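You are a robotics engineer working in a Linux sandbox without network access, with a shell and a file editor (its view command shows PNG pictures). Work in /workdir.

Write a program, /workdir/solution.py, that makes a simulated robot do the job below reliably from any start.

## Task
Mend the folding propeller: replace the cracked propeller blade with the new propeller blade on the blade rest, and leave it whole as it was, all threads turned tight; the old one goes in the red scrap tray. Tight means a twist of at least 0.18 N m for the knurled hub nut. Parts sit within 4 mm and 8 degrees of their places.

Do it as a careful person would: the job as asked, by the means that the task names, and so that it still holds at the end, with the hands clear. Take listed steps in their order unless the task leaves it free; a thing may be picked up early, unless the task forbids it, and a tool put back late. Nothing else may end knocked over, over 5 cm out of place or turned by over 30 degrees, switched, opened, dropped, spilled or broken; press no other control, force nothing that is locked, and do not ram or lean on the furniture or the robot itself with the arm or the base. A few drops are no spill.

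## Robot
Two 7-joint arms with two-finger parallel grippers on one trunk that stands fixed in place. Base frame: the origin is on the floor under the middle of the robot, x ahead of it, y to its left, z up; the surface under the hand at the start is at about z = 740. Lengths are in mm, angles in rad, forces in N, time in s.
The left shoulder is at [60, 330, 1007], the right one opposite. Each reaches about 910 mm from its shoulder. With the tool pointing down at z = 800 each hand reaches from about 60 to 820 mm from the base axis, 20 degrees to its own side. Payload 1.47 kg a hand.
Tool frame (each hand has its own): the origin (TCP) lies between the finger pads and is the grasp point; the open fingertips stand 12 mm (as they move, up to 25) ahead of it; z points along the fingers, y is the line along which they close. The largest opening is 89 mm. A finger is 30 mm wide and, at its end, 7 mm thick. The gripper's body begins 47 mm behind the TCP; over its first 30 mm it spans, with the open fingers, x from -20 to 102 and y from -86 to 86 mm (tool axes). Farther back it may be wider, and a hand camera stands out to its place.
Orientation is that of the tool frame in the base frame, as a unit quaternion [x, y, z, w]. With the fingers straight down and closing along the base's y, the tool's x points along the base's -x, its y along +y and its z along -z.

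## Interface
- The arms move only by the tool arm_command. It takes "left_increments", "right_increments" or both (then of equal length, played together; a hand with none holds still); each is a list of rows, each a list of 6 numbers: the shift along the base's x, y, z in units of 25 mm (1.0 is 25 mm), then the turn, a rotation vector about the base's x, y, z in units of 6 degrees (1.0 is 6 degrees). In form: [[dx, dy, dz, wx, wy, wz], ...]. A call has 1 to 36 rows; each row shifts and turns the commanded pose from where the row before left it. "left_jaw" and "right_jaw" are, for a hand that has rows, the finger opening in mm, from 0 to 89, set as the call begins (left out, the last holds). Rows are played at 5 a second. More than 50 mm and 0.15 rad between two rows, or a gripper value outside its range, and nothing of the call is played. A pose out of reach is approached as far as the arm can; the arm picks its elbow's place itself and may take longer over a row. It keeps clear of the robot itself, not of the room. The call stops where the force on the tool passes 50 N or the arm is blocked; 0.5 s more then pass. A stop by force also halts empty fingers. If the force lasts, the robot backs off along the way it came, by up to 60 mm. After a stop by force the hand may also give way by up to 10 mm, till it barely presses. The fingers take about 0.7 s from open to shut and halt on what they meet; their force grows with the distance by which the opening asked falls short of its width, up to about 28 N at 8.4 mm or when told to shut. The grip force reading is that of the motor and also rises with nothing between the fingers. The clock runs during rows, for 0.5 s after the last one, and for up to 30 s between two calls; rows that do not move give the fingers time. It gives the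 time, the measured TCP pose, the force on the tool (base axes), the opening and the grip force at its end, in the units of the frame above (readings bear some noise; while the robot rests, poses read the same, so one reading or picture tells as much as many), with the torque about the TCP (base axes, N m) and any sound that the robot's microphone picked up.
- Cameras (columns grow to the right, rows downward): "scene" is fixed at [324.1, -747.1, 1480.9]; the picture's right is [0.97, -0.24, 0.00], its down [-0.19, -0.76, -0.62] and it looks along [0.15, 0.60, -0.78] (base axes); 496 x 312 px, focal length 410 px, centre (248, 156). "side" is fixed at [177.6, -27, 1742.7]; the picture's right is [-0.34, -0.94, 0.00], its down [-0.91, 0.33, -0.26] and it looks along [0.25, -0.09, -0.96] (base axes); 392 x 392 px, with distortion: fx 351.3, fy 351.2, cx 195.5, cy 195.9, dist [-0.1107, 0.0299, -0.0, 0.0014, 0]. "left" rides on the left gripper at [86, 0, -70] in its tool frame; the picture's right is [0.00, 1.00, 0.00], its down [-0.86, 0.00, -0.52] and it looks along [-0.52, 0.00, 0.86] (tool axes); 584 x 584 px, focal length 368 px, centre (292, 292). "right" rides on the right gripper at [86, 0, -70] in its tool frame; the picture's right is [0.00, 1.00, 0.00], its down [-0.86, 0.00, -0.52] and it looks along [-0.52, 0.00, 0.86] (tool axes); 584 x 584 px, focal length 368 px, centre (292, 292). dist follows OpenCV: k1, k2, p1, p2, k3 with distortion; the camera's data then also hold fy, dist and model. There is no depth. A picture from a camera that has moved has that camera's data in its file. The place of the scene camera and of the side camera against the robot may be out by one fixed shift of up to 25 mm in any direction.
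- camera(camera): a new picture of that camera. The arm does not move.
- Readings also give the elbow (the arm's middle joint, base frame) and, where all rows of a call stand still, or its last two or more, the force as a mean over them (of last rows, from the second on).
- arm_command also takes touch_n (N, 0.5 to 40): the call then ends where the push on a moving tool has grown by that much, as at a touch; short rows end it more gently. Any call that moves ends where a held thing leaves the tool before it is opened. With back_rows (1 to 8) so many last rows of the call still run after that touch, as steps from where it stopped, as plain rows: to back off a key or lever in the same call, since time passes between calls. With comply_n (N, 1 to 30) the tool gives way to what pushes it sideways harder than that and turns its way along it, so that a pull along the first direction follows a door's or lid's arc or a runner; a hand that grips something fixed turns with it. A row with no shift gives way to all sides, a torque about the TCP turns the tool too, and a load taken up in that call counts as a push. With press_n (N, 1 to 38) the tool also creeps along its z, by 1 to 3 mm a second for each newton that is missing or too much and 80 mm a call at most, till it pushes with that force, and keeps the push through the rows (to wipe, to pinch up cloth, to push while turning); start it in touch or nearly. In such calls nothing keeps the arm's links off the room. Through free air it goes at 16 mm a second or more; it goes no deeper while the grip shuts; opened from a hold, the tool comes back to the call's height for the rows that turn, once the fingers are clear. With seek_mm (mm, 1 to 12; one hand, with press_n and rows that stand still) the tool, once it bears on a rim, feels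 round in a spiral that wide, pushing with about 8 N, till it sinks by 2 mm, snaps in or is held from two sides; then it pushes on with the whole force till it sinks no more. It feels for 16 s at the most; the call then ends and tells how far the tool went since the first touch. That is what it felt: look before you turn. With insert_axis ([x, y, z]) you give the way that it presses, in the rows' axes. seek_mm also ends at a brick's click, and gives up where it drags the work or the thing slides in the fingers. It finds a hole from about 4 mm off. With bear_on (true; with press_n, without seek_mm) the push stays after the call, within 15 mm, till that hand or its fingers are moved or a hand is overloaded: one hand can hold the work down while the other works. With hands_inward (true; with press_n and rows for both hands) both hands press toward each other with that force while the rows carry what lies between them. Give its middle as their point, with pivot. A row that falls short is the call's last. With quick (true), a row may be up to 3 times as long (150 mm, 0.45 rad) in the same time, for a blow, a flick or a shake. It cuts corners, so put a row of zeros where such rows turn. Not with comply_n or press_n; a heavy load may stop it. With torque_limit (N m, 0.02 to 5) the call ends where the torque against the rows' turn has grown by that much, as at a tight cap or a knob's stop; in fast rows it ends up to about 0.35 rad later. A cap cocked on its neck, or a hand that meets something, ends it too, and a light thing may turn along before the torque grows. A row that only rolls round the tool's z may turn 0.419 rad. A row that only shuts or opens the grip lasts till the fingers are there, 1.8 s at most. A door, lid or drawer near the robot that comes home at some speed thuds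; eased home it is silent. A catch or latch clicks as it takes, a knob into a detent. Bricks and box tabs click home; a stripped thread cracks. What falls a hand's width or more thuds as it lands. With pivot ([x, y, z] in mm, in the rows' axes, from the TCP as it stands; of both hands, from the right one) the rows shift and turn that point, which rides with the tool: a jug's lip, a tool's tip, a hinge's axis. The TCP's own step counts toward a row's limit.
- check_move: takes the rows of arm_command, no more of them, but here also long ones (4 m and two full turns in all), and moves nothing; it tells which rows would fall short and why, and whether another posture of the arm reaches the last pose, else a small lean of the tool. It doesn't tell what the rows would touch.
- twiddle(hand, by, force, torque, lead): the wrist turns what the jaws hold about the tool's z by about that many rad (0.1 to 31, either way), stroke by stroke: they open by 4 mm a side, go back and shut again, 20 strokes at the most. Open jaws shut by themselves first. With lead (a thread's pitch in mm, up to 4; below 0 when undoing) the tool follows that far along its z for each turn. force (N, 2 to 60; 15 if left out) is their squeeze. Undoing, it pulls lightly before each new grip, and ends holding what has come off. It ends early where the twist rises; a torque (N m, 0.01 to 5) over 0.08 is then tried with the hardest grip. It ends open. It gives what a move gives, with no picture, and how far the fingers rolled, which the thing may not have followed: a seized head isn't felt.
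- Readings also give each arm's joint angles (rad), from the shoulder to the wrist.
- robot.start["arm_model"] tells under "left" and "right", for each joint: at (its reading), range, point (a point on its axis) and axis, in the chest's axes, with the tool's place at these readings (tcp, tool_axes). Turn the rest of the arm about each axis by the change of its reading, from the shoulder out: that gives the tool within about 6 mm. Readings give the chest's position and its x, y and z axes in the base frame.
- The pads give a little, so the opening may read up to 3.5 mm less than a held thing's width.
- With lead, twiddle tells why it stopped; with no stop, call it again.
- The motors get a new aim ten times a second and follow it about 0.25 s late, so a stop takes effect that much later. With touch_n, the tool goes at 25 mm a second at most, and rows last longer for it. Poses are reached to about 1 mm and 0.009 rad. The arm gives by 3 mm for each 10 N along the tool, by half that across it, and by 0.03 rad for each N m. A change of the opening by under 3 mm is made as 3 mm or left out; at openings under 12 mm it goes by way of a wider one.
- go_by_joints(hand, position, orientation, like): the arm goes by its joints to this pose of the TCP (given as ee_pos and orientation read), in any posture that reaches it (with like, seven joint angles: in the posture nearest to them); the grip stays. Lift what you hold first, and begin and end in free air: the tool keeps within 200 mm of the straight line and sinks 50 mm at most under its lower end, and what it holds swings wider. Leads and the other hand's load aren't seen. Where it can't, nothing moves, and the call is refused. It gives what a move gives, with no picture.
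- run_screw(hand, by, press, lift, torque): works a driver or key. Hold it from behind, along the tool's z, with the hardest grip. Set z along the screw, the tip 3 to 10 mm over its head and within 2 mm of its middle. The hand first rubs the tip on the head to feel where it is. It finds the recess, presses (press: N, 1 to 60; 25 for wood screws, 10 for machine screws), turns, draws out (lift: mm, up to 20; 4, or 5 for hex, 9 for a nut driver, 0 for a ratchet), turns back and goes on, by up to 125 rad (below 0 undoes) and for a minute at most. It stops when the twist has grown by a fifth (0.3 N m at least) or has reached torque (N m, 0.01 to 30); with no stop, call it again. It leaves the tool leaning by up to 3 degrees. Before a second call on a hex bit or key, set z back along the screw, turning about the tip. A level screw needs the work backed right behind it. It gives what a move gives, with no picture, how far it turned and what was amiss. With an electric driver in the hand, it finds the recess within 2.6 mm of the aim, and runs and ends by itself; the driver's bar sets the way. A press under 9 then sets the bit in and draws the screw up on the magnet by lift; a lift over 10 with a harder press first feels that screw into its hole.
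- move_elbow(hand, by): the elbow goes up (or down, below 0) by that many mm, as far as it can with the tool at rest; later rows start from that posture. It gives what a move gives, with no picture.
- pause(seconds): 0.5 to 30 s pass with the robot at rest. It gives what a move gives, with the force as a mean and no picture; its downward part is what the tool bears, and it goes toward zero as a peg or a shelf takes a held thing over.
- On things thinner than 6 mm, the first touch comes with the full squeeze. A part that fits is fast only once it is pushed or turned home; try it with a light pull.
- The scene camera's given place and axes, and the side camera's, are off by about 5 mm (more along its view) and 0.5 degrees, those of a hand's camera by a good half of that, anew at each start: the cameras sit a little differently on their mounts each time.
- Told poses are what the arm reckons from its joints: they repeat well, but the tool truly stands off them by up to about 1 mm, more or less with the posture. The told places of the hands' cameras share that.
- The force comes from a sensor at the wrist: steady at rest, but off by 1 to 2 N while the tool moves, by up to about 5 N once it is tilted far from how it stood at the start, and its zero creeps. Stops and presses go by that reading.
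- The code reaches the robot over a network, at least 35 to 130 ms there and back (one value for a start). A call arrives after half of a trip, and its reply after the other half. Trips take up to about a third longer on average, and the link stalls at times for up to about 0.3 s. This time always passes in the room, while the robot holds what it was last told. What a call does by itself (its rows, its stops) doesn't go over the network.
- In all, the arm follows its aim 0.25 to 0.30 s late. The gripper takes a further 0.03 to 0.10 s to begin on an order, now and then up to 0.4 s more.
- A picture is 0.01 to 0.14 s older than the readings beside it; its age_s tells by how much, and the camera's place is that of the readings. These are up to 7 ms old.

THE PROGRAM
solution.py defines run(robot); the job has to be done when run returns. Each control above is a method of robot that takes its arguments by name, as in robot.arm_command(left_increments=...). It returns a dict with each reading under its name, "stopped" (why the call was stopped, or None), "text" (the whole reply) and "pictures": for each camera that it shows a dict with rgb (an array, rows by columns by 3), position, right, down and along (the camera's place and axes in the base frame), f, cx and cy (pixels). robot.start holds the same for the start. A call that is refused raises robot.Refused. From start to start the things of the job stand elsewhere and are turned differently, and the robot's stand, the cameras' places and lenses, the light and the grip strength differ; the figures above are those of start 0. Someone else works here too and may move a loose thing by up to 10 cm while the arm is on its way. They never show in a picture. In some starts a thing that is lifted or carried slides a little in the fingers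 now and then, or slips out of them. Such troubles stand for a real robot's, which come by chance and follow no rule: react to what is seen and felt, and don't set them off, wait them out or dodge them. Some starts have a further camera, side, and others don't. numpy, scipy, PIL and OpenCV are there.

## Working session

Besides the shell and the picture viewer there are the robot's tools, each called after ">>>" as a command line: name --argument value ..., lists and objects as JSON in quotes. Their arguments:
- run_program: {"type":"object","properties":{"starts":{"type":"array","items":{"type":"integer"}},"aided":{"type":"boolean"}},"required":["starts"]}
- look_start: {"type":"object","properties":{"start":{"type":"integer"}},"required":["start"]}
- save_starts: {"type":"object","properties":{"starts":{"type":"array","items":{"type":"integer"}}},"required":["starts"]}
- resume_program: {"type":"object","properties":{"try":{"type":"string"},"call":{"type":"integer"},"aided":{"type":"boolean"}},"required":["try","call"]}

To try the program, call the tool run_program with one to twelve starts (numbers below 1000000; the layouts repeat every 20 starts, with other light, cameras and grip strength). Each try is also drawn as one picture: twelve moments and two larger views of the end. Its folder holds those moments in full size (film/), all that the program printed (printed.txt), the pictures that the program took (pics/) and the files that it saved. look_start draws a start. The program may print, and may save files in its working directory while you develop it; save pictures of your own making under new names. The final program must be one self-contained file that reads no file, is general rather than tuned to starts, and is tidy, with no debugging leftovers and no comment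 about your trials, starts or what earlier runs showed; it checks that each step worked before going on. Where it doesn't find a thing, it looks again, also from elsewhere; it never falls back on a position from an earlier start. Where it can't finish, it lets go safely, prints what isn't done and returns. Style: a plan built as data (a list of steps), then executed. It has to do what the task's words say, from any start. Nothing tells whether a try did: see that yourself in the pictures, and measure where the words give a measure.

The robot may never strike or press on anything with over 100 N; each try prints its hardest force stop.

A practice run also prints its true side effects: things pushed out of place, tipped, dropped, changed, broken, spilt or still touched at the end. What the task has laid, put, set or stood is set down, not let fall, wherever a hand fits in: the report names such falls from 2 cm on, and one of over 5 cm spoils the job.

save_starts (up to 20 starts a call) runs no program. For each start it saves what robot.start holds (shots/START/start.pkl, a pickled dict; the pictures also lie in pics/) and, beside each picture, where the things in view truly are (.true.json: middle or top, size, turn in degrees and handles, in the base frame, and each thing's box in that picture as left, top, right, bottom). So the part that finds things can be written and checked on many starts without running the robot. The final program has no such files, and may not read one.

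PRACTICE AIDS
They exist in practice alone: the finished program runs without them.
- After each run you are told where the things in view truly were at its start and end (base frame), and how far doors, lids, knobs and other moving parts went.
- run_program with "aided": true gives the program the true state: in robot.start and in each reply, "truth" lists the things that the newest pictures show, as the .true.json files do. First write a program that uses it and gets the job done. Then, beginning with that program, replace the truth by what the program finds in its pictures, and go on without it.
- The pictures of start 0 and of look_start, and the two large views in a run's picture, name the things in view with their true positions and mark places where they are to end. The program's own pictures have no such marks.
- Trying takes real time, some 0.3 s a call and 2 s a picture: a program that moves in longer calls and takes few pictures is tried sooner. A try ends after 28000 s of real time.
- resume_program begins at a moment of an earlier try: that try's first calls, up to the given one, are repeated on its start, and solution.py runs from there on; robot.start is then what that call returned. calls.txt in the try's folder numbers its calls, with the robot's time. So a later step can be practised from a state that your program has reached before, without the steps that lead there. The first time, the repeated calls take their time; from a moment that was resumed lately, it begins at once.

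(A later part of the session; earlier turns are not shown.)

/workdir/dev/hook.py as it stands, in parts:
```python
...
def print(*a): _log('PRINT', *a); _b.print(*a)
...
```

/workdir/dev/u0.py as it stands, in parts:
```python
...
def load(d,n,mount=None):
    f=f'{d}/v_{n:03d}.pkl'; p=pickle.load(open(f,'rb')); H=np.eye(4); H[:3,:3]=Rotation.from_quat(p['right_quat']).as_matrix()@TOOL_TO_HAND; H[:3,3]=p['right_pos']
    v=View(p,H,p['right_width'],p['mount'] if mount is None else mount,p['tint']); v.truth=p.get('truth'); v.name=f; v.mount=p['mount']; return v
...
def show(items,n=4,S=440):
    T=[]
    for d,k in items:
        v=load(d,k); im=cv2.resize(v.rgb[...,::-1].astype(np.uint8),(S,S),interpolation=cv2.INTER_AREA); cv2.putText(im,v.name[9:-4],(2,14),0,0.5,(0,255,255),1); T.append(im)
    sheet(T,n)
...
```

```bash
cd /workdir && cat > dev/lg.sh <<'EOF'
#!/bin/bash
# lg.sh run pattern lines
grep -v 'FIT [A-Z]* <gen\|look<look\|look<take' $1/log.txt | awk -v p="$2" '$0~p{f=1} f' | sed 's/stopped in row [0-9]* (right hand)://; s/; the commanded.*//; s/  */ /g' | cut -c1-${4:-170} | head -${3:-50}
EOF
chmod +x dev/lg.sh; dev/lg.sh runs/024_start110 'new blade slipped' 42; echo; dev/lg.sh runs/024_start111 'new blade slipped' 50
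```

```text
PRINT While trying to put the new blade on its pin: the new blade slipped out of the fingers.
161 move<rise<travel<look_from t=522 [ 323.1 -242.3 914.6 0. -0.2 -118.5] F=[0.4, -0.3, 0.0] w=0.0 j7=-32 
162 move<travel<look_from<glance_from t=524 [ 323. -242.3 1039.8 0. 0. -90.2] F=[0.1, -0.2, 0.0] w=88.8 j7=-58 
 PIC 35
164 move<travel<look_from<glance_from t=530 [ 323.4 -242.6 1040.4 0.1 -0.1 90.3] F=[0.0, 0.1, 0.0] w=88.8 j7=97 
 PIC 36
166 move<travel<look_from<look_closely t=541 [ 301.8 -228.5 915.7 -0.1 -0.1 -89.8] F=[0.1, -0.2, 0.1] w=38.8 j7=-55 
167 feel<travel<look_from<look_closely t=546 [ 302.1 -228.4 832.7 -0.2 0. -89.8] F=[0.1, 0.0, 0.0] w=38.8 j7=-55 
 PIC 37
 FIT BLADE look_closely pic37 s=0.86 col=1.00 X=[ 302.9 -228.2 749.5 -5.8 2.4 -90. ] d=[ 0.1 0.9 -0.1 0.2 -0. -0. ]
169 move<travel<reach_for<take t=547 [ 303.1 -228.2 832.5 -0.2 0. -89.8] F=[0.2, 0.1, 0.1] w=38.8 j7=-55 
170 feel<reach_for<take<bring t=550 [ 305.6 -228.4 785.5 0.2 -0.1 -89.8] F=[0.1, -0.2, -0.1] w=38.8 j7=-56 the force on the tool changed by as much as was asked
PRINT While trying to put the new blade on its pin: the fingers met something over the new blade.
171 move<rise<travel<look_from t=554 [ 305.4 -228.1 1041.3 0.3 -0. -89.8] F=[0.2, -0.2, 0.1] w=38.8 j7=-56 
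172 move<travel<look_from<glance_from t=555 [ 304.4 -228.2 1041. 0.3 -0. -89.8] F=[0.2, -0.2, 0.0] w=88.5 j7=-56 
 PIC 38
174 move<travel<look_from<glance_from t=560 [ 304.9 -228. 1040.9 0.4 -0.1 90.1] F=[0.2, -0.3, 0.0] w=88.5 j7=96 
 PIC 39
176 move<travel<look_from<look_closely t=569 [ 301.5 -229.1 1041. -0.1 -0.1 90.2] F=[0.4, 0.0, 0.0] w=39.2 j7=96 
177 feel<travel<look_from<look_closely t=577 [ 301.3 -228.7 861. -0.1 -0.1 90.2] F=[0.2, -0.1, 0.1] w=39.2 j7=95 
178 feel<travel<look_from<look_closely t=579 [ 301.5 -228.5 831.3 -0.1 -0.2 90.2] F=[0.3, -0.2, 0.4] w=39.2 j7=95 
 PIC 40
 FIT BLADE look_closely pic40 s=0.94 col=0.84 X=[ 300.1 -227.9 749.4 -6.6 2.6 -89.7] d=[-0.6 0.3 -0. -1.5 0.3 0.1]
180 move<travel<reach_for<take t=580 [ 301.5 -228.5 831.5 -0.1 -0.2 90.2] F=[0.3, -0.2, 0.4] w=39.2 j7=95 
181 feel<reach_for<take<bring t=583 [ 302.7 -227.8 785.4 -0.3 0.2 90.1] F=[0.4, -0.4, 0.1] w=39.2 j7=96 the force on the tool changed by as much as was asked
PRINT While trying to put the new blade on its pin: the fingers met something over the new blade.
182 move<rise<travel<look_from t=587 [ 301.5 -228.2 1040.6 0.1 0.2 90.2] F=[0.1, 0.0, 0.0] w=39.2 j7=96 
183 move<travel<look_from<glance_from t=588 [ 301.5 -228.1 1040.6 0.1 0.2 90.2] F=[0.2, 0.0, 0.0] w=88.8 j7=96 
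 PIC 41
185 move<travel<look_from<glance_from t=594 [ 301.6 -227.4 1040.6 0. 0. -90.1] F=[0.1, -0.1, 0.0] w=88.8 j7=-56 
 PIC 42
187 move<travel<look_from<look_closely t=600 [ 299.1 -228.3 1040.1 0.1 0.1 -89.7] F=[0.2, -0.4, 0.2] w=39.2 j7=-56 
188 feel<travel<look_from<look_closely t=608 [ 299.1 -228.3 860.9 -0.1 -0.1 -89.7] F=[0.1, -0.4, 0.2] w=39.2 j7=-55 
189 feel<travel<look_from<look_closely t=610 [ 298.4 -228.5 830.1 -0.1 -0.1 -89.7] F=[0.1, 0.0, -0.2] w=39.2 j7=-55 
 PIC 43
 FIT BLADE look_closely pic43 s=0.86 col=1.00 X=[ 298.6 -228.5 749.4 -5.9 2.4 -89.6] d=[ 0.2 0.7 -0.4 -1.1 -0. -0. ]
191 move<travel<reach_for<take t=611 [ 300. -229.1 830.4 0.1 0.1 -89.7] F=[0.2, -0.2, -0.1] w=39.2 j7=-56 
192 feel<reach_for<take<bring t=614 [ 300.2 -229.4 786.3 0. 0. -89.7] F=[0.3, -0.2, 0.2] w=39.2 j7=-56 the force on the tool changed by as much as was asked
PRINT While trying to put the new blade on its pin: the fingers met something over the new blade.
193 move<rise<travel<look_from t=619 [ 298.9 -228.5 1039.7 0.1 0.1 -89.7] F=[0.3, -0.5, 0.0] w=39.2 j7=-56 
194 move<travel<look_from<glance_from t=620 [ 299. -228.6 1039.7 0. 0. -90.2] F=[0.2, -0.3, 0.0] w=88.8 j7=-56 
 PIC 44

PRINT While trying to put the new blade on its pin: the new blade slipped out of the fingers.
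139 move<rise<travel<look_from t=457 [ 316.7 -240.8 1039.8 0.2 0. -94.6] F=[-0.1, 0.2, 0.0] w=0.0 j7=-62 
140 move<travel<look_from<glance_from t=458 [ 316.8 -241. 1040.7 -0. -0.2 -89.8] F=[-0.3, -0.3, 0.4] w=89.0 j7=-66 
 PIC 30
142 move<travel<look_from<glance_from t=463 [ 317.1 -240.4 1040.1 0. 0. 90.2] F=[-0.1, 0.3, 0.1] w=89.0 j7=87 
 PIC 31
144 move<travel<look_from<look_closely t=475 [ 297.1 -240.3 915.4 -0.3 -0.2 -81.9] F=[-0.2, 0.0, 0.3] w=38.4 j7=-72 
145 feel<travel<look_from<look_closely t=480 [ 297.6 -241.4 827.3 -0.3 -0.2 -81.9] F=[-0.3, 0.1, 0.1] w=38.4 j7=-72 
 PIC 32
 FIT BLADE look_closely pic32 s=0.94 col=0.99 X=[ 297.7 -239. 749.4 -5.5 2.2 -81.9] d=[-0.9 -0.5 3.7 1. 0.8 0.1]
147 move<rise<travel<reach_for t=481 [ 297.6 -240.1 831.2 -0.3 -0.2 -81.9] F=[0.0, -0.1, -0.2] w=38.7 j7=-72 
148 move<travel<reach_for<take t=482 [ 297.6 -240.2 831. -0.3 -0.2 -81.9] F=[-0.2, -0.1, -0.1] w=38.7 j7=-72 
149 feel<reach_for<take<bring t=485 [ 298.6 -240.2 785.8 0.2 0.2 -81.9] F=[-0.4, -0.2, -0.1] w=38.7 j7=-72 the force on the tool changed by as much as was asked
PRINT While trying to put the new blade on its pin: the fingers met something over the new blade.
150 move<rise<travel<look_from t=489 [ 297.9 -239.8 1040.5 0.2 -0. -82. ] F=[-0.1, 0.0, -0.1] w=38.4 j7=-72 
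151 move<travel<look_from<glance_from t=490 [ 298. -239.8 1040.4 0.2 0. -90.1] F=[-0.1, 0.0, 0.0] w=89.0 j7=-65 
 PIC 33
153 move<travel<look_from<glance_from t=496 [ 298.4 -239.8 1040.8 0.2 0. 89.7] F=[-0.3, 0.0, 0.1] w=89.0 j7=84 
 PIC 34
155 move<travel<look_from<look_closely t=502 [ 294.7 -241.3 1041.2 0.2 0.1 98.6] F=[-0.1, -0.2, 0.2] w=39.0 j7=77 
156 feel<travel<look_from<look_closely t=510 [ 294.9 -241. 864.2 0.2 0.1 98.6] F=[-0.1, 0.0, -0.1] w=39.0 j7=75 
157 feel<travel<look_from<look_closely t=512 [ 295.2 -240.8 829.9 0.2 0.1 98.6] F=[-0.2, -0.2, 0.1] w=39.0 j7=75 
 PIC 35
 FIT BLADE look_closely pic35 s=0.92 col=0.81 X=[ 294. -239.9 748.6 -5.8 2.2 -81.4] d=[-0.8 -0.3 1.4 0.8 0.5 0.1]
159 move<rise<travel<reach_for t=513 [ 295.5 -241. 831.4 0.1 0.1 98.6] F=[-0.1, 0.0, 0.3] w=39.0 j7=75 
160 move<travel<reach_for<take t=514 [ 294.6 -239.6 831.2 0.1 0.1 98.6] F=[-0.2, 0.2, 0.2] w=39.0 j7=75 
161 feel<reach_for<take<bring t=518 [ 297. -239.4 784.7 -0.5 0.2 98.6] F=[0.1, 0.2, 0.4] w=39.0 j7=75 the force on the tool changed by as much as was asked
PRINT While trying to put the new blade on its pin: the fingers met something over the new blade.
162 move<rise<travel<look_from t=522 [ 296.4 -239.4 1040.5 -0.5 0. 98.5] F=[-0.3, 0.1, 0.0] w=39.0 j7=77 
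163 move<travel<look_from<glance_from t=523 [ 296.5 -239. 1040.6 -0.2 0.2 90. ] F=[-0.3, -0.3, 0.2] w=89.0 j7=84 
 PIC 36
165 move<travel<look_from<glance_from t=529 [ 296.3 -239.6 1040.8 -0.4 0.1 -89.8] F=[-0.3, 0.2, 0.1] w=89.0 j7=-65 
 PIC 37
167 move<travel<look_from<look_closely t=536 [ 292. -241.4 1040.4 -0.1 0.1 -80.8] F=[-0.1, -0.4, 0.1] w=39.0 j7=-72 
168 feel<travel<look_from<look_closely t=544 [ 291.8 -241.1 863.8 -0.2 0.1 -80.9] F=[0.0, -0.1, 0.0] w=39.0 j7=-72 
169 feel<travel<look_from<look_closely t=546 [ 291. -241.3 830.1 -0.2 0.1 -80.8] F=[-0.3, -0.2, -0.2] w=39.0 j7=-72 
 PIC 38
 FIT BLADE look_closely pic38 s=0.95 col=1.00 X=[ 289.6 -240.3 749.4 -5.2 2.2 -80.9] d=[-1.1 -0.3 2.3 1. 0.6 0.1]
171 move<rise<travel<reach_for t=547 [ 291.2 -240.9 832. -0.1 0.1 -80.8] F=[0.0, -0.1, 0.2] w=39.0 j7=-72 
172 move<travel<reach_for<take t=548 [ 291.4 -240.2 832. -0.2 0.1 -80.8] F=[0.0, 0.0, -0.1] w=39.0 j7=-72 
173 feel<reach_for<take<bring t=551 [ 291. -240. 784.8 -0.2 0.1 -80.8] F=[-0.1, -0.3, 0.1] w=39.0 j7=-72 the force on the tool changed by as much as was asked
174 move<reach_for<take<bring t=552 [ 291. -240.1 786.2 -0.1 0.1 -80.8] F=[-0.1, -0.1, -0.1] w=39.0 j7=-72 
175 set_opening<take<bring t=554 [ 291.4 -239.8 787. -0.1 0.1 -80.8] F=[-0.2, -0.4, 2.5] w=0.0 j7=-72 
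176 set_opening<let_go<take<bring t=555 [ 291.4 -239.7 786.7 0. 0.2 -80.8] F=[-0.6, -0.5, 2.7] w=38.7 j7=-72 
PRINT While trying to put the new blade on its pin: the fingers did not close on the new blade.
177 move<rise<travel<look_from t=560 [ 290.7 -240.6 1039.8 -0.1 0.1 -80.9] F=[0.0, -0.2, -0.1] w=38.7 j7=-72 
178 move<travel<look_from<glance_from t=561 [ 290.8 -240.6 1039.8 -0.2 -0. -90.2] F=[0.2, -0.2, 0.0] w=89.0 j7=-64 
 PIC 39
180 move<travel<look_from<glance_from t=566 [ 291.2 -240.2 1039.6 -0.2 -0.1 90. ] F=[0.3, 0.0, -0.3] w=89.0 j7=83 
 PIC 40
```

```bash
cd /workdir && python - <<'EOF'
exec(open('dev/u0.py').read().split("if __name__")[0])
show([('runs/024_start110',35),('runs/024_start110',36),('runs/024_start110',37),('runs/024_start110',40)],4,480)
print(load('runs/024_start110',37).truth)
EOF
grep -n 'rest' dev/ctl_015.py | head; grep -A14 '== put the new blade' runs/024_start110/log.txt | cut -c1-150
```

```text
[{'name': 'motor stand', 'centre': [463.0, -144.0, 795.0], 'size': [160.0, 110.0, 110.0], 'yaw': -105.0, 'tilt': 0, 'foot_top_z': [740.0, 850.0]}, {'name': 'propeller blade', 'centre': [304.0, -307.0, 752.0], 'size': [181.0, 31.0, 12.0], 'yaw': -90.0, 'tilt': 7, 'foot_top_z': [741.0, 763.0]}, {'name': 'propeller blade', 'centre': [490.0, -41.0, 800.0], 'size': [181.0, 31.0, 12.0], 'yaw': 76.0, 'tilt': 3, 'foot_top_z': [789.0, 811.0]}, {'name': 'blade clamp', 'centre': [424.0, 61.0, 747.0], 'size': [72.0, 44.0, 14.0], 'yaw': -45.0, 'tilt': 0, 'foot_top_z': [740.0, 754.0]}, {'name': 'spinner cap', 'centre': [293.0, -107.0, 763.0], 'size': [44.0, 44.0, 47.0], 'yaw': -105.0, 'tilt': 0, 'foot_top_z': [740.0, 787.0]}, {'name': 'cracked propeller blade', 'centre': [286.0, 296.0, 748.0], 'size': [181.0, 31.0, 12.0], 'yaw': 85.0, 'tilt': 6, 'foot_top_z':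 [737.0, 759.0]}, {'name': 'red scrap tray', 'top': [289.0, 284.0, 744.0], 'size': [230.0, 90.0], 'yaw': -99.0}, {'name': 'blade rest', 'centre': [283.0, -316.0, 751.0], 'size': [220.0, 60.0, 23.0], 'yaw': -119.0, 'tilt': 0, 'foot_top_z': [740.0, 763.0]}, {'name': 'leaflet', 'centre': [739.0, -127.0, 873.0], 'size': [420.0, 193.0, 265.0], 'yaw': -105.0, 'tilt': 0, 'foot_top_z': [740.0, 1005.0]}]
33:    """The upright pose nearest to H that the hand can take."""
97:        """Go to target by the joints, into the posture nearest to like."""
329:        rest, spread = (8, [4, 4, 4]) if part.shape is BLADE else (0, [4, 4, 1.5])
332:                or borne_out(candidates(part.shape, view, TABLE + rest), spread, 0.6))
== put the new blade on its pin
152 move<rise<travel<look_from                   t=502 [279.8 216.4 915.    0.   -0.2  84.9] F=[0.1, -0.3, 0.2] w=39.2 j7=168  
153 move<travel<look_from<look_closely           t=507 [ 322.6 -241.5  914.1    0.2    0.  -118.4] F=[0.1, 0.1, -0.3] w=39.2 j7=-32  
154 feel<travel<look_from<look_closely           t=511 [ 322.9 -241.7  832.2    0.2    0.  -118.5] F=[-0.2, -0.3, 0.3] w=39.2 j7=-33  
155 look<look_from<look_closely<find             t=511 [ 322.9 -241.7  832.2    0.2    0.  -118.5] F=[-0.2, -0.3, 0.3] w=39.2 j7=-33  
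    PIC 34
    FIT BLADE look_closely pic34 s=0.91 col=1.00 X=[ 323.3 -241.9  749.8   -2.6    1.4 -118.5] d=[-0.  -0.1 -0.1 -0.1 -0.  -0. ]
156 move<travel<reach_for<take                   t=512 [ 322.9 -241.7  832.3    0.2    0.  -118.5] F=[-0.1, -0.2, 0.2] w=39.2 j7=-33  
157 feel<reach_for<take<bring                    t=515 [ 323.9 -241.6  776.3   -0.1   -0.1 -118.5] F=[-0.1, -0.2, 0.1] w=39.2 j7=-35  
158 set_opening<take<bring                       t=517 [ 323.8 -241.6  776.2   -0.1   -0.1 -118.5] F=[-0.1, -0.1, 0.2] w=22.0 j7=-35  
159 feel<take<bring                              t=520 [ 323.5 -242.   800.7   -0.1   -0.1 -118.5] F=[0.0, -0.1, -0.1] w=22.0 j7=-34  
160 move<rise<take<bring                         t=521 [ 322.8 -242.3  876.5    0.1   -0.1 -118.6] F=[-0.1, -0.2, 0.0] w=0.0 j7=-32 stopped in row 6 (
PRINT While trying to put the new blade on its pin: the new blade slipped out of the fingers.
161 move<rise<travel<look_from                   t=522 [ 323.1 -242.3  914.6    0.    -0.2 -118.5] F=[0.4, -0.3, 0.0] w=0.0 j7=-32  
162 move<travel<look_from<glance_from            t=524 [ 323.  -242.3 1039.8    0.     0.   -90.2] F=[0.1, -0.2, 0.0] w=88.8 j7=-58  
```

View /tmp/m.png

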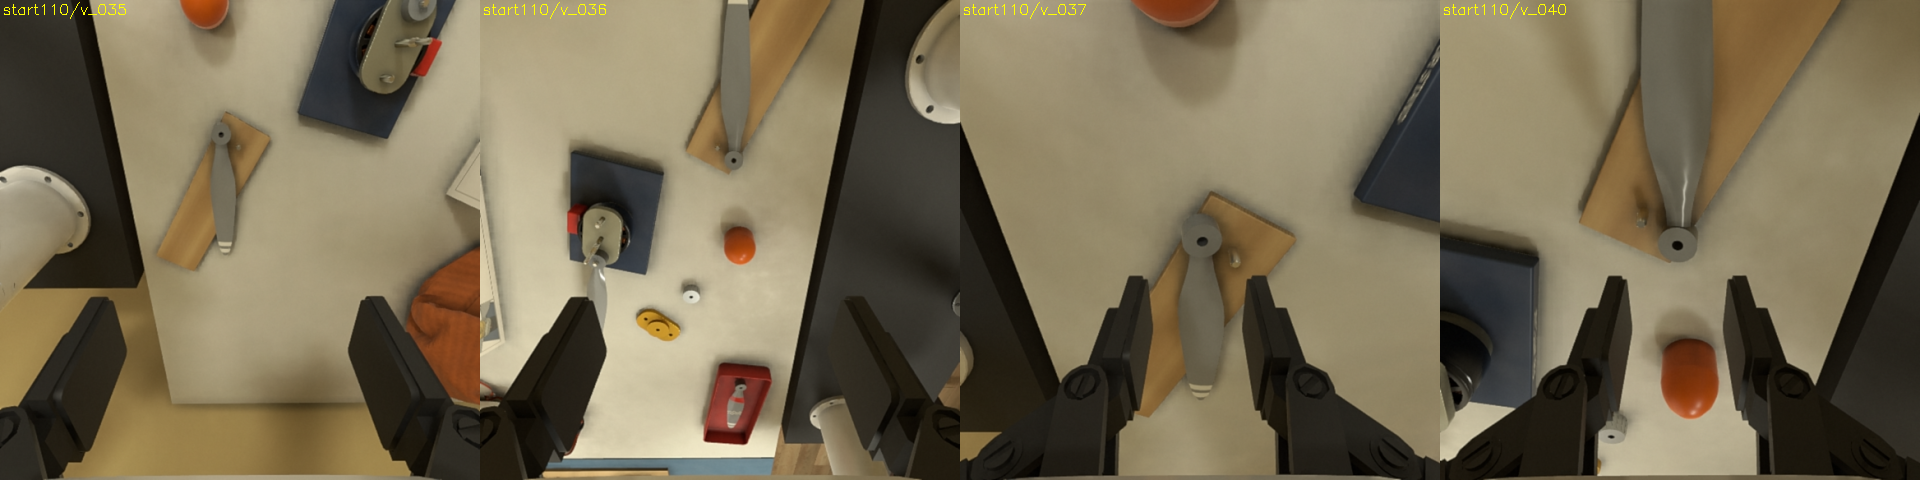

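```bash
cd /workdir && dev/lg.sh runs/024_start113 '== pull off' 200 150 | grep -B4 -A4 'PRINT' | head -130
```

```text
 45 move<travel<lay<set_aside t=102 [430. -21.5 915.1 0.1 0.1 -91.6] F=[0.0, -0.2, -0.7] w=44.0 j7=-43 
 46 move<travel<lay<set_aside t=105 [ 429.4 -311.6 915.5 -0.2 -0.1 178.2] F=[-0.3, 0.0, -0.7] w=43.6 j7=-5 
 47 move<travel<lay<set_aside t=106 [ 509. -311.2 915.2 -0.2 -0. 178.3] F=[-0.2, 0.0, -0.4] w=43.6 j7=4 
 48 feel<travel<lay<set_aside t=112 [ 510.5 -311.9 810.4 -0. 0.2 178.2] F=[-0.3, 0.8, 3.2] w=0.0 j7=14 the held thing left the tool
PRINT While trying to pull off the spinner cap: the spinner cap slipped out of the fingers.
 49 move<rise<travel<look_from t=112 [ 509.3 -312.4 839.2 -0. 0.2 178.2] F=[0.4, 0.2, -0.3] w=0.0 j7=10 the held thing left the tool
PRINT While trying to pull off the spinner cap: the hand was stopped ( the held thing left the tool
 50 move<rise<travel<look_from t=115 [ 509.6 -312.2 914.9 -0. 0.2 178.1] F=[0.1, -0.1, -0.3] w=0.0 j7=4 
 51 move<travel<look_from<glance_from t=118 [ 508.8 -312.3 1039.4 -0.1 -0.1 90. ] F=[0.1, 0.2, -0.1] w=88.8 j7=88 
 PIC 15
 53 move<travel<look_from<glance_from t=123 [ 509.4 -312.6 1039.4 0. 0.2 -89.9] F=[-0.2, 0.0, -0.4] w=88.8 j7=-91 
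--
 PIC 22
 FIT CLAMP measure_grip pic22 s=0.87 col=0.98 X=[423.1 -21.2 889.1 -0.7 0.1 -91.7] d=[ 0.2 -0.9 -0.3 -0.7 -0.4 -0. ]
 GRIP blade clamp [ 0.3 -0.9 -25.4 -0.7 -0.1 0.1]
 94 move<travel<lay<set_aside t=374 [ 423.8 -302.1 914.4 -0. 0.3 -91.6] F=[0.0, -0.7, -0.5] w=0.0 j7=-57 the held thing left the tool
PRINT While trying to lift off the blade clamp: the blade clamp slipped out of the fingers.
 95 move<rise<travel<look_from t=377 [ 423.8 -302. 1040.6 -0. 0.2 -91.5] F=[0.2, -0.4, -0.5] w=0.0 j7=-58 
 96 move<travel<look_from<glance_from t=378 [ 423.7 -302.1 1040.5 0. 0.2 -90. ] F=[-0.2, -0.1, -0.5] w=88.8 j7=-59 
 PIC 23
 98 move<travel<look_from<glance_from t=383 [ 423.7 -301.8 1040.7 0. -0.2 89.9] F=[-0.3, -0.4, -0.5] w=88.8 j7=107 
--
104 feel<reach_for<take<bring t=400 [ 259.7 -252.9 772.9 0.2 0. -119.6] F=[-0.6, -1.0, 2.9] w=60.0 j7=-23 
105 set_opening<take<bring t=401 [ 263.3 -252.4 776. 0.5 0.1 -119.3] F=[-0.9, 0.0, 1.4] w=42.0 j7=-23 the force on the tool passed its limit at 50 N (
106 feel<take<bring t=405 [ 262.9 -252.5 819. 0.5 0.1 -119.3] F=[-0.4, -0.4, -1.3] w=42.0 j7=-18 
107 move<rise<take<bring t=407 [ 263.6 -252.8 918.8 0.4 0. -119.3] F=[-0.1, -0.3, -0.9] w=42.0 j7=-19 
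PRINT While trying to lift off the blade clamp: the hand fell short.
108 move<travel<lay<set_aside t=410 [ 399.2 -468. 914.7 0.2 0.3 -121.6] F=[0.0, -0.5, -0.7] w=41.2 j7=-50 
109 feel<travel<lay<set_aside t=416 [ 398.9 -467.6 784.7 -0. 0.4 -121.6] F=[0.3, -0.5, -0.8] w=41.2 j7=-47 
110 feel<lay<set_aside<free_hand t=418 [ 398.9 -467. 775.4 -0. 0.4 -121.6] F=[0.1, -0.4, 0.1] w=41.2 j7=-46 the force on the tool changed by as much a
111 set_opening<let_go<lay<set_aside t=419 [ 398.9 -467.1 775.3 -0. 0.4 -121.6] F=[-0.1, -0.4, -0.1] w=60.0 j7=-46 
--
 GRIP cracked blade [ 0.4 -0.8 -26.9 0.8 2.1 0.1]
DROP cracked blade [422.7 -48. 916.3 0.1 -0.1 -91.8]
125 move<travel<look_from<scrap t=443 [391.1 9.6 915.8 0.1 -0.1 -90.6] F=[0.0, -0.2, -0.1] w=28.8 j7=-48 
126 move<travel<look_from<scrap t=444 [391.1 9.5 915.7 0.1 -0.1 -90.6] F=[-0.1, -0.3, 0.0] w=0.0 j7=-48 
PRINT While trying to put the cracked blade in the scrap tray: the cracked blade slipped out of the fingers.
127 move<rise<travel<look_from t=447 [ 390.8 9.2 1040.5 0.1 -0.1 -90.6] F=[0.1, -0.6, -0.6] w=0.0 j7=-42 
128 move<travel<look_from<glance_from t=448 [ 390.6 9.4 1040.4 -0.2 0.1 -90.1] F=[0.1, -0.5, -0.2] w=88.8 j7=-43 
 PIC 29
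130 move<travel<look_from<glance_from t=454 [ 390.5 10. 1040. -0. 0.3 89.8] F=[0.0, -0.2, -0.5] w=88.8 j7=137 
--
179 move<travel<reach_for<take t=582 [ 281.8 -280.7 825. 0.1 0.2 -153.5] F=[-0.1, -0.1, -0.2] w=39.2 j7=39 
180 feel<reach_for<take<bring t=584 [ 282.2 -280.3 810.9 0.1 0.1 -153.4] F=[0.1, -0.4, -0.4] w=39.2 j7=42 right hand out of reach, approached as far a
181 set_opening<take<bring t=586 [ 282.3 -280.3 810.9 0.1 0.2 -153.5] F=[-0.1, -0.5, -0.2] w=0.0 j7=42 
182 set_opening<let_go<take<bring t=588 [ 282.3 -280.3 810.9 0.1 0.2 -153.4] F=[0.1, -0.3, -0.1] w=38.8 j7=42 
PRINT While trying to put the new blade on its pin: the fingers did not close on the new blade.
183 move<rise<travel<look_from t=590 [ 282.1 -280. 957.4 0.1 0.2 -153.4] F=[-0.3, -0.3, -0.7] w=38.8 j7=45 
184 look<glance_from<search<<genexpr> t=590 [ 282.1 -280. 957.4 0.1 0.2 -153.4] F=[-0.3, -0.3, -0.7] w=38.8 j7=45 
 PIC 40
```

```bash
cd /workdir && grep -v '<gen' runs/024_start113/log.txt | awk '/^ ?(100|101|102|103|104|105) /,/^106/' | cut -c1-330 | head -12;  grep -v 'FIT BLADE <gen' runs/024_start113/log.txt | awk '/== put the new/,0' | grep -v 'look<\|PIC' | cut -c1-380 | sed 's/  */ /g' | head -48; python - <<'EOF'
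exec(open('dev/u0.py').read().split("if __name__")[0])
show([('runs/024_start113',k) for k in (23,25,39,40)],4,480)
EOF
```

```text
100 move<travel<look_from<look_closely           t=390 [ 258.5 -252.4  915.3    0.     0.  -119.3] F=[-0.5, -0.3, -0.4] w=59.6 j7=-2  
101 feel<travel<look_from<look_closely           t=395 [ 259.  -252.6  826.8    0.1    0.1 -119.5] F=[-0.3, -0.3, -0.3] w=59.6 j7=-16  
102 look<look_from<look_closely<find             t=395 [ 259.  -252.6  826.8    0.1    0.1 -119.5] F=[-0.3, -0.3, -0.3] w=59.6 j7=-16  
    PIC 25
    FIT CLAMP look_closely pic25 s=0.88 col=0.99 X=[ 260.2 -253.2  746.8   15.7    0.1 -119.3] d=[-0.2  0.8 -0.5 -0.  -0.3  0.2]
103 move<travel<reach_for<take                   t=397 [ 259.1 -252.6  826.9    0.1    0.1 -119.5] F=[-0.3, -0.2, -0.5] w=59.6 j7=-16  
104 feel<reach_for<take<bring                    t=400 [ 259.7 -252.9  772.9    0.2    0.  -119.6] F=[-0.6, -1.0, 2.9] w=60.0 j7=-23  
105 set_opening<take<bring                       t=401 [ 263.3 -252.4  776.     0.5    0.1 -119.3] F=[-0.9, 0.0, 1.4] w=42.0 j7=-23 stopped in row 1 (right hand): the force on the tool passed its limit at 50 N (the readings are from after the stop); the commande 
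106 feel<take<bring                              t=405 [ 262.9 -252.5  819.     0.5    0.1 -119.3] F=[-0.4, -0.4, -1.3] w=42.0 j7=-18  
== put the new blade on its pin
167 move<rise<travel<look_from t=545 [279.2 202.2 915.7 -0.2 0.1 -86.8] F=[0.0, -0.3, -0.7] w=38.8 j7=3 
168 move<travel<look_from<look_closely t=549 [ 287.5 -268.7 915.6 0.3 -0. -124.9] F=[-0.1, 0.0, -0.4] w=38.8 j7=8 
169 feel<travel<look_from<look_closely t=553 [ 287.8 -268.2 824. 0.3 -0. -124.9] F=[-0.1, -0.3, -0.4] w=38.8 j7=9 
 FIT BLADE look_closely pic36 s=0.47 col=0.73 X=[ 281.8 -278.9 743.9 -5.6 1.1 -125.3] d=[11.7 3.1 1.4 13. 1.7 -0.1]
171 move<rise<travel<look_from t=556 [ 287.7 -268.7 914.7 0.3 -0. -124.8] F=[-0.2, -0.4, -0.4] w=38.8 j7=8 
172 move<travel<look_from<glance_from t=558 [ 287.2 -268.6 1039.5 0.2 0. -90. ] F=[0.0, -0.4, -0.2] w=88.8 j7=-21 
174 move<travel<look_from<glance_from t=564 [ 288.1 -268.5 1039. 0.1 0.2 89.7] F=[-0.2, -0.8, -0.4] w=88.8 j7=123 
176 move<travel<look_from<look_closely t=576 [ 281.5 -280.6 914.6 0.4 -0.1 -153.3] F=[0.0, -0.4, -0.3] w=39.2 j7=29 
177 feel<travel<look_from<look_closely t=581 [ 281.8 -280.7 825. 0.1 0.1 -153.5] F=[-0.1, -0.3, 0.0] w=39.2 j7=39 
 FIT BLADE look_closely pic39 s=0.79 col=0.99 X=[ 281.6 -279.3 742.8 -5.4 2.3 -153.3] d=[-0.4 0.4 -0.7 1.1 -0.2 -0.1]
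179 move<travel<reach_for<take t=582 [ 281.8 -280.7 825. 0.1 0.2 -153.5] F=[-0.1, -0.1, -0.2] w=39.2 j7=39 
180 feel<reach_for<take<bring t=584 [ 282.2 -280.3 810.9 0.1 0.1 -153.4] F=[0.1, -0.4, -0.4] w=39.2 j7=42 right hand out of reach, approached as far as the arm can: row 4 (row 4: the arm would meet the robot's body; short by 5.0 mm and 0.0 rad)
181 set_opening<take<bring t=586 [ 282.3 -280.3 810.9 0.1 0.2 -153.5] F=[-0.1, -0.5, -0.2] w=0.0 j7=42 
182 set_opening<let_go<take<bring t=588 [ 282.3 -280.3 810.9 0.1 0.2 -153.4] F=[0.1, -0.3, -0.1] w=38.8 j7=42 
PRINT While trying to put the new blade on its pin: the fingers did not close on the new blade.
183 move<rise<travel<look_from t=590 [ 282.1 -280. 957.4 0.1 0.2 -153.4] F=[-0.3, -0.3, -0.7] w=38.8 j7=45 
185 move<travel<look_from<glance_from t=594 [ 282.3 -280.1 1039.8 0. -0.2 90. ] F=[-0.1, -0.5, -0.2] w=88.4 j7=137 
187 move<travel<look_from<look_closely t=606 [ 282.3 -280.2 915.5 -0.1 -0.3 -153. ] F=[-0.2, 0.0, -0.2] w=39.2 j7=42 
188 feel<travel<look_from<look_closely t=611 [ 281.8 -280.4 823.7 -0.1 -0.3 -153.1] F=[0.1, -0.4, -0.1] w=39.2 j7=40 
 FIT BLADE look_closely pic42 s=0.78 col=1.00 X=[ 281.7 -279.3 742.7 -5.5 2.2 -153.3] d=[-0.6 0. 0.4 0.4 0.2 -0. ]
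190 move<travel<reach_for<take t=612 [ 282.3 -279.7 824.1 -0.1 -0.3 -153.1] F=[-0.2, -0.4, 0.0] w=39.2 j7=40 
191 feel<reach_for<take<bring t=614 [ 282.5 -280.3 808.9 -0.1 -0.3 -153.1] F=[0.0, -0.3, -0.2] w=39.2 j7=42 right hand out of reach, approached as far as the arm can: row 4 (row 4: the arm would meet the robot's body; short by 5.0 mm and 0.0 rad)
192 set_opening<take<bring t=616 [ 282.5 -280.2 808.9 -0.1 -0.3 -153.1] F=[-0.1, -0.1, -0.1] w=0.0 j7=42 
193 set_opening<let_go<take<bring t=617 [ 282.5 -280.2 808.9 -0.1 -0.3 -153.1] F=[0.0, -0.1, -0.2] w=38.8 j7=42 
PRINT While trying to put the new blade on its pin: the fingers did not close on the new blade.
194 move<rise<travel<look_from t=620 [ 281.9 -280.1 955.3 -0.1 0. -153.1] F=[-0.5, -0.4, -0.4] w=38.8 j7=46 
196 move<travel<look_from<glance_from t=624 [ 282.6 -280.3 1038.8 -0.1 -0.2 89.6] F=[0.0, -0.4, -0.3] w=88.8 j7=139 
198 move<travel<look_from<look_closely t=636 [ 281.1 -279.6 914.5 0. 0. -153.5] F=[-0.2, -0.1, -0.2] w=38.8 j7=44 
199 feel<travel<look_from<look_closely t=640 [ 280.9 -279.8 825.2 0. 0. -153.7] F=[-0.4, -0.4, -0.5] w=38.8 j7=41 
 FIT BLADE look_closely pic45 s=0.76 col=1.00 X=[ 281.8 -279.4 742.7 -5.5 2.2 -153.3] d=[-0.6 0.1 -0.5 0.2 -0.1 -0. ]
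201 move<travel<reach_for<take t=642 [ 280.9 -279.8 825.2 0. 0. -153.7] F=[-0.4, -0.4, -0.1] w=38.8 j7=41 
202 feel<reach_for<take<bring t=643 [ 281.4 -280.1 815.7 0. 0. -153.7] F=[-0.2, -0.3, -0.4] w=38.8 j7=41 right hand out of reach, approached as far as the arm can: row 3 (row 3: the arm would meet the robot's body; short by 4.0 mm and 0.0 rad)
203 set_opening<take<bring t=645 [ 281.3 -280.1 815.6 0. 0. -153.7] F=[-0.2, -0.4, -0.1] w=0.0 j7=41 
204 set_opening<let_go<take<bring t=646 [ 281.3 -280.1 815.6 0. 0. -153.7] F=[-0.4, -0.6, -0.2] w=38.8 j7=41 
PRINT While trying to put the new blade on its pin: the fingers did not close on the new blade.
205 move<rise<travel<look_from t=649 [ 281.7 -280. 961.2 0. 0. -153.5] F=[-0.2, -0.4, -0.3] w=38.8 j7=44 
207 move<travel<look_from<glance_from t=653 [ 281.4 -280. 1040.6 0.1 0.2 90.2] F=[-0.2, -0.3, -0.4] w=88.4 j7=136 
209 move<travel<look_from<look_closely t=665 [ 219. -311.8 932.5 -0.2 0. -168.3] F=[-0.3, -0.3, 0.0] w=46.8 j7=36 right hand out of reach, approached as far as the arm can: row 14 (row 14: the arm would meet the robot's body; short by 9.0 mm and 0.122 rad)
PRINT While trying to put the new blade on its pin: the hand fell short.
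210 move<travel<look_from<glance_from t=668 [ 259.1 -306.5 1040.3 0.6 0. -90.1] F=[-0.5, -0.2, -0.8] w=88.8 j7=-24 
212 move<travel<look_from<glance_from t=674 [ 259.1 -306.9 1040.7 0. 0. 89.8] F=[-0.3, -0.1, -0.1] w=88.8 j7=120 
214 move<travel<look_from<look_closely t=684 [ 217.3 -313.5 935.2 0. 0. -171.7] F=[-0.5, 0.1, -0.1] w=47.2 j7=39 right hand out of reach, approached as far as the arm can: row 13 (row 13: the arm would meet the robot's body; short by 3.0 mm and 0.052 rad)
PRINT While trying to put the new blade on its pin: the hand fell short.
== done False cpu 40.1
== take the hand clear
215 move<withdraw t=686 [ 259.1 -309.4 1000.7 0. 0. -171.7] F=[-0.3, -0.3, -0.6] w=88.4 j7=39 
== done True cpu 0.0
```

View /tmp/m.png

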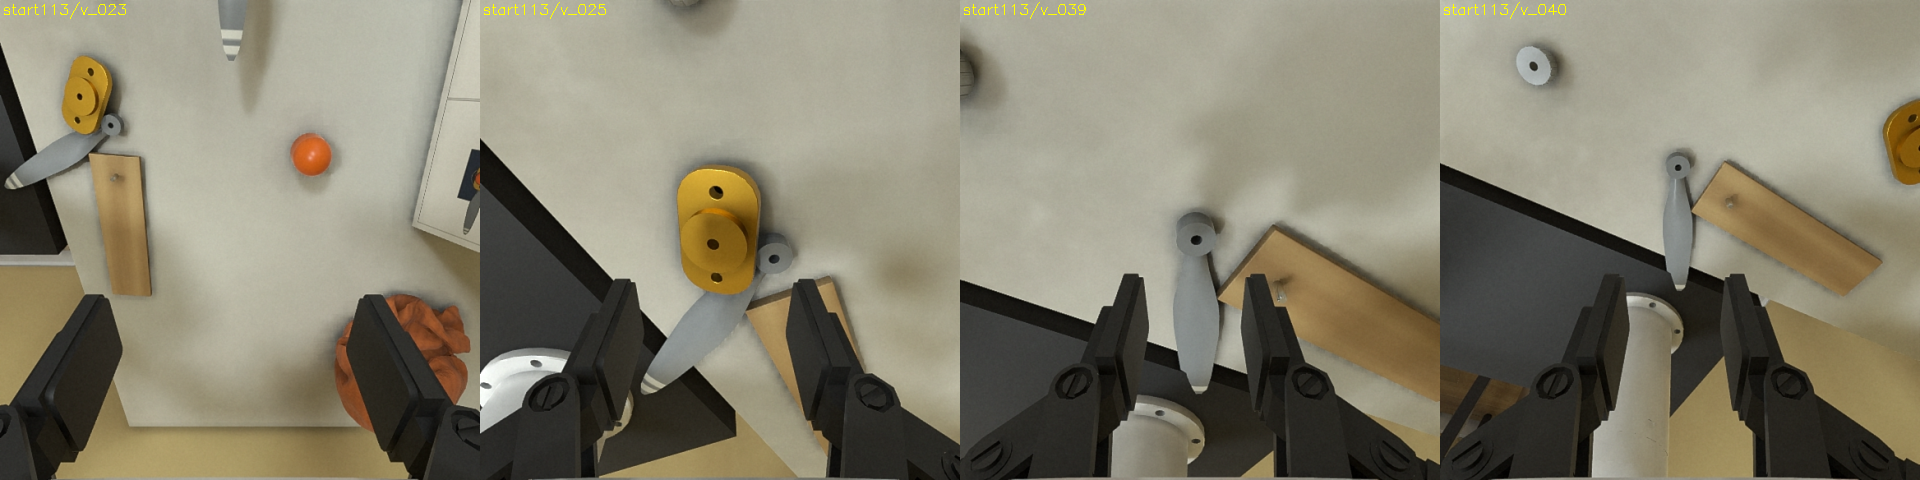

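```bash
cd /workdir && python - <<'EOF'
exec(open('dev/u0.py').read().split("if __name__")[0])
import re
for r in ('117','119','112','116'):
    d='runs/024_start'+r; last=None
    for f in sorted(glob.glob(d+'/v_*.pkl')):
        T=[t for t in pickle.load(open(f,'rb'))['truth'] or [] if 'hub nut' in t['name']]
        if T and T[0]['tilt']!=last: last=T[0]['tilt']; print(r,f[-7:-4],T[0])
EOF
dev/lg.sh runs/024_start119 '== put the hub nut' 36 330 | tail -22; grep -h -o 'as was asked; the comm[^|]*' runs/024_start119/log.txt | head -1; grep -m1 -h 'as much as was asked' -r runs/024_start119/calls.txt | cut -c1-400
```

```text
117 014 {'name': 'knurled hub nut', 'centre': [495.0, 53.0, 831.0], 'size': [26.0, 26.0, 15.0], 'yaw': -90.0, 'tilt': 0, 'foot_top_z': [824.0, 839.0]}
117 018 {'name': 'knurled hub nut', 'centre': [450.0, 109.0, 761.0], 'size': [26.0, 26.0, 15.0], 'yaw': -125.0, 'tilt': 180, 'foot_top_z': [754.0, 769.0]}
119 014 {'name': 'knurled hub nut', 'centre': [541.0, -138.0, 831.0], 'size': [26.0, 26.0, 15.0], 'yaw': -84.0, 'tilt': 0, 'foot_top_z': [824.0, 839.0]}
119 018 {'name': 'knurled hub nut', 'centre': [437.0, -167.0, 747.0], 'size': [26.0, 26.0, 15.0], 'yaw': -44.0, 'tilt': 180, 'foot_top_z': [740.0, 755.0]}
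112 014 {'name': 'knurled hub nut', 'centre': [510.0, -262.0, 831.0], 'size': [26.0, 26.0, 15.0], 'yaw': -81.0, 'tilt': 0, 'foot_top_z': [824.0, 839.0]}
116 014 {'name': 'knurled hub nut', 'centre': [301.0, -32.0, 831.0], 'size': [26.0, 26.0, 15.0], 'yaw': -86.0, 'tilt': 0, 'foot_top_z': [824.0, 839.0]}
235 move<travel<look_from<put_on t=707 [ 429.7 -165.7 914.9 0.1 -0.2 0.1] F=[-0.6, -1.3, 0.1] w=25.9 j7=-117 
236 move<travel<look_from<put_on t=710 [ 430.1 -136.2 914.8 -0.2 0. -84.3] F=[-0.6, -1.3, 0.0] w=25.9 j7=-42 
237 move<travel<look_from<put_on t=712 [ 540.3 -136.5 914.4 0.1 -0.5 -84.3] F=[-1.0, -1.7, -0.2] w=25.9 j7=-49 
238 feel<travel<look_from<put_on t=714 [ 540.5 -136.5 892.8 0.1 -0.5 -84.3] F=[-0.7, -1.3, 0.2] w=25.9 j7=-48 
 PIC 53
 FIT NUT measure_grip pic53 s=0.95 col=1.00 X=[ 540.7 -135. 866.3 0.1 0.3 -84.3] d=[-1.5 -0.8 -0.3 0. 0. -0. ]
 GRIP hub nut [ -1.7 0.2 -26.5 -0.1 0.8 -0. ]
 FIT BASE check_stand pic53 s=0.73 col=0.53 X=[ 541.4 -136.5 740. 0. 0. -84.5] d=[-0.1 -0. 0. 0. 0. -0.1]
240 move<travel<put_on<bring t=715 [ 541. -137.5 892.9 -0.1 -0.9 -84.3] F=[-0.7, -1.5, -0.1] w=25.9 j7=-48 
241 feel<put_on<bring<tighten t=716 [ 541.3 -137.9 880.7 -0.3 -0.9 -84.3] F=[-1.0, -1.6, 0.3] w=25.9 j7=-47 
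242 feel<put_on<bring<tighten t=722 [ 541.6 -137.7 850.7 -0.1 -0.9 -84.3] F=[-0.8, -1.5, 0.8] w=25.9 j7=-45 the force on the tool changed by as much as was asked
243 set_opening<let_go<put_on<bring t=723 [ 541.6 -137.7 850.7 -0.1 -0.9 -84.4] F=[-1.0, -1.4, 0.2] w=41.9 j7=-45 
244 move<rise<travel<look_from t=725 [ 541.1 -138. 905.8 -0.1 -0.9 -84.3] F=[-0.8, -1.3, 0.2] w=41.9 j7=-49 
245 move<travel<look_from<look_closely t=726 [ 541.3 -135.8 906. 0. 0.2 -84.4] F=[-1.1, -1.4, 0.4] w=41.9 j7=-49 
 PIC 54
 FIT BASE check_stand pic54 s=0.80 col=0.53 X=[ 541.7 -136.8 740. 0. 0. -84.5] d=[ 0.2 0.2 0. 0. 0. -0.1]
 FIT NUT look_closely pic54 s=0.84 col=1.00 X=[ 541.9 -136.7 824.3 -0.6 0.3 -84.4] d=[ 0.1 0.5 0.3 -0.6 0.3 0. ]
247 move<travel<reach_for<tighten t=727 [ 542.4 -136.7 905.7 -0.1 0.2 -84.4] F=[-0.8, -1.3, 0.2] w=41.9 j7=-49 
248 feel<reach_for<tighten t=730 [ 541.8 -136.9 850.7 -0.1 0.1 -84.4] F=[-1.0, -1.5, 0.3] w=41.9 j7=-46 
249 twiddle<spin_nut<tighten t=794 [ 541.7 -138.4 850.2 0.8 -0.8 55.3] F=[-0.7, -1.5, 0.3] w=38.9 j7=145 fingers rolled: 19.548 | strokes: 7
250 set_opening<let_go<spin_nut<tighten t=795 [ 541.7 -138.4 850.2 0.8 -0.8 55.3] F=[-0.7, -1.2, 0.1] w=41.9 j7=145 
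251 move<spin_nut<tighten t=796 [ 541.8 -135.8 850.9 0.1 0.1 55.3] F=[-0.5, -1.2, 0.4] w=41.9 j7=146 
as was asked; the commanded pose now lies on the row's li 
```

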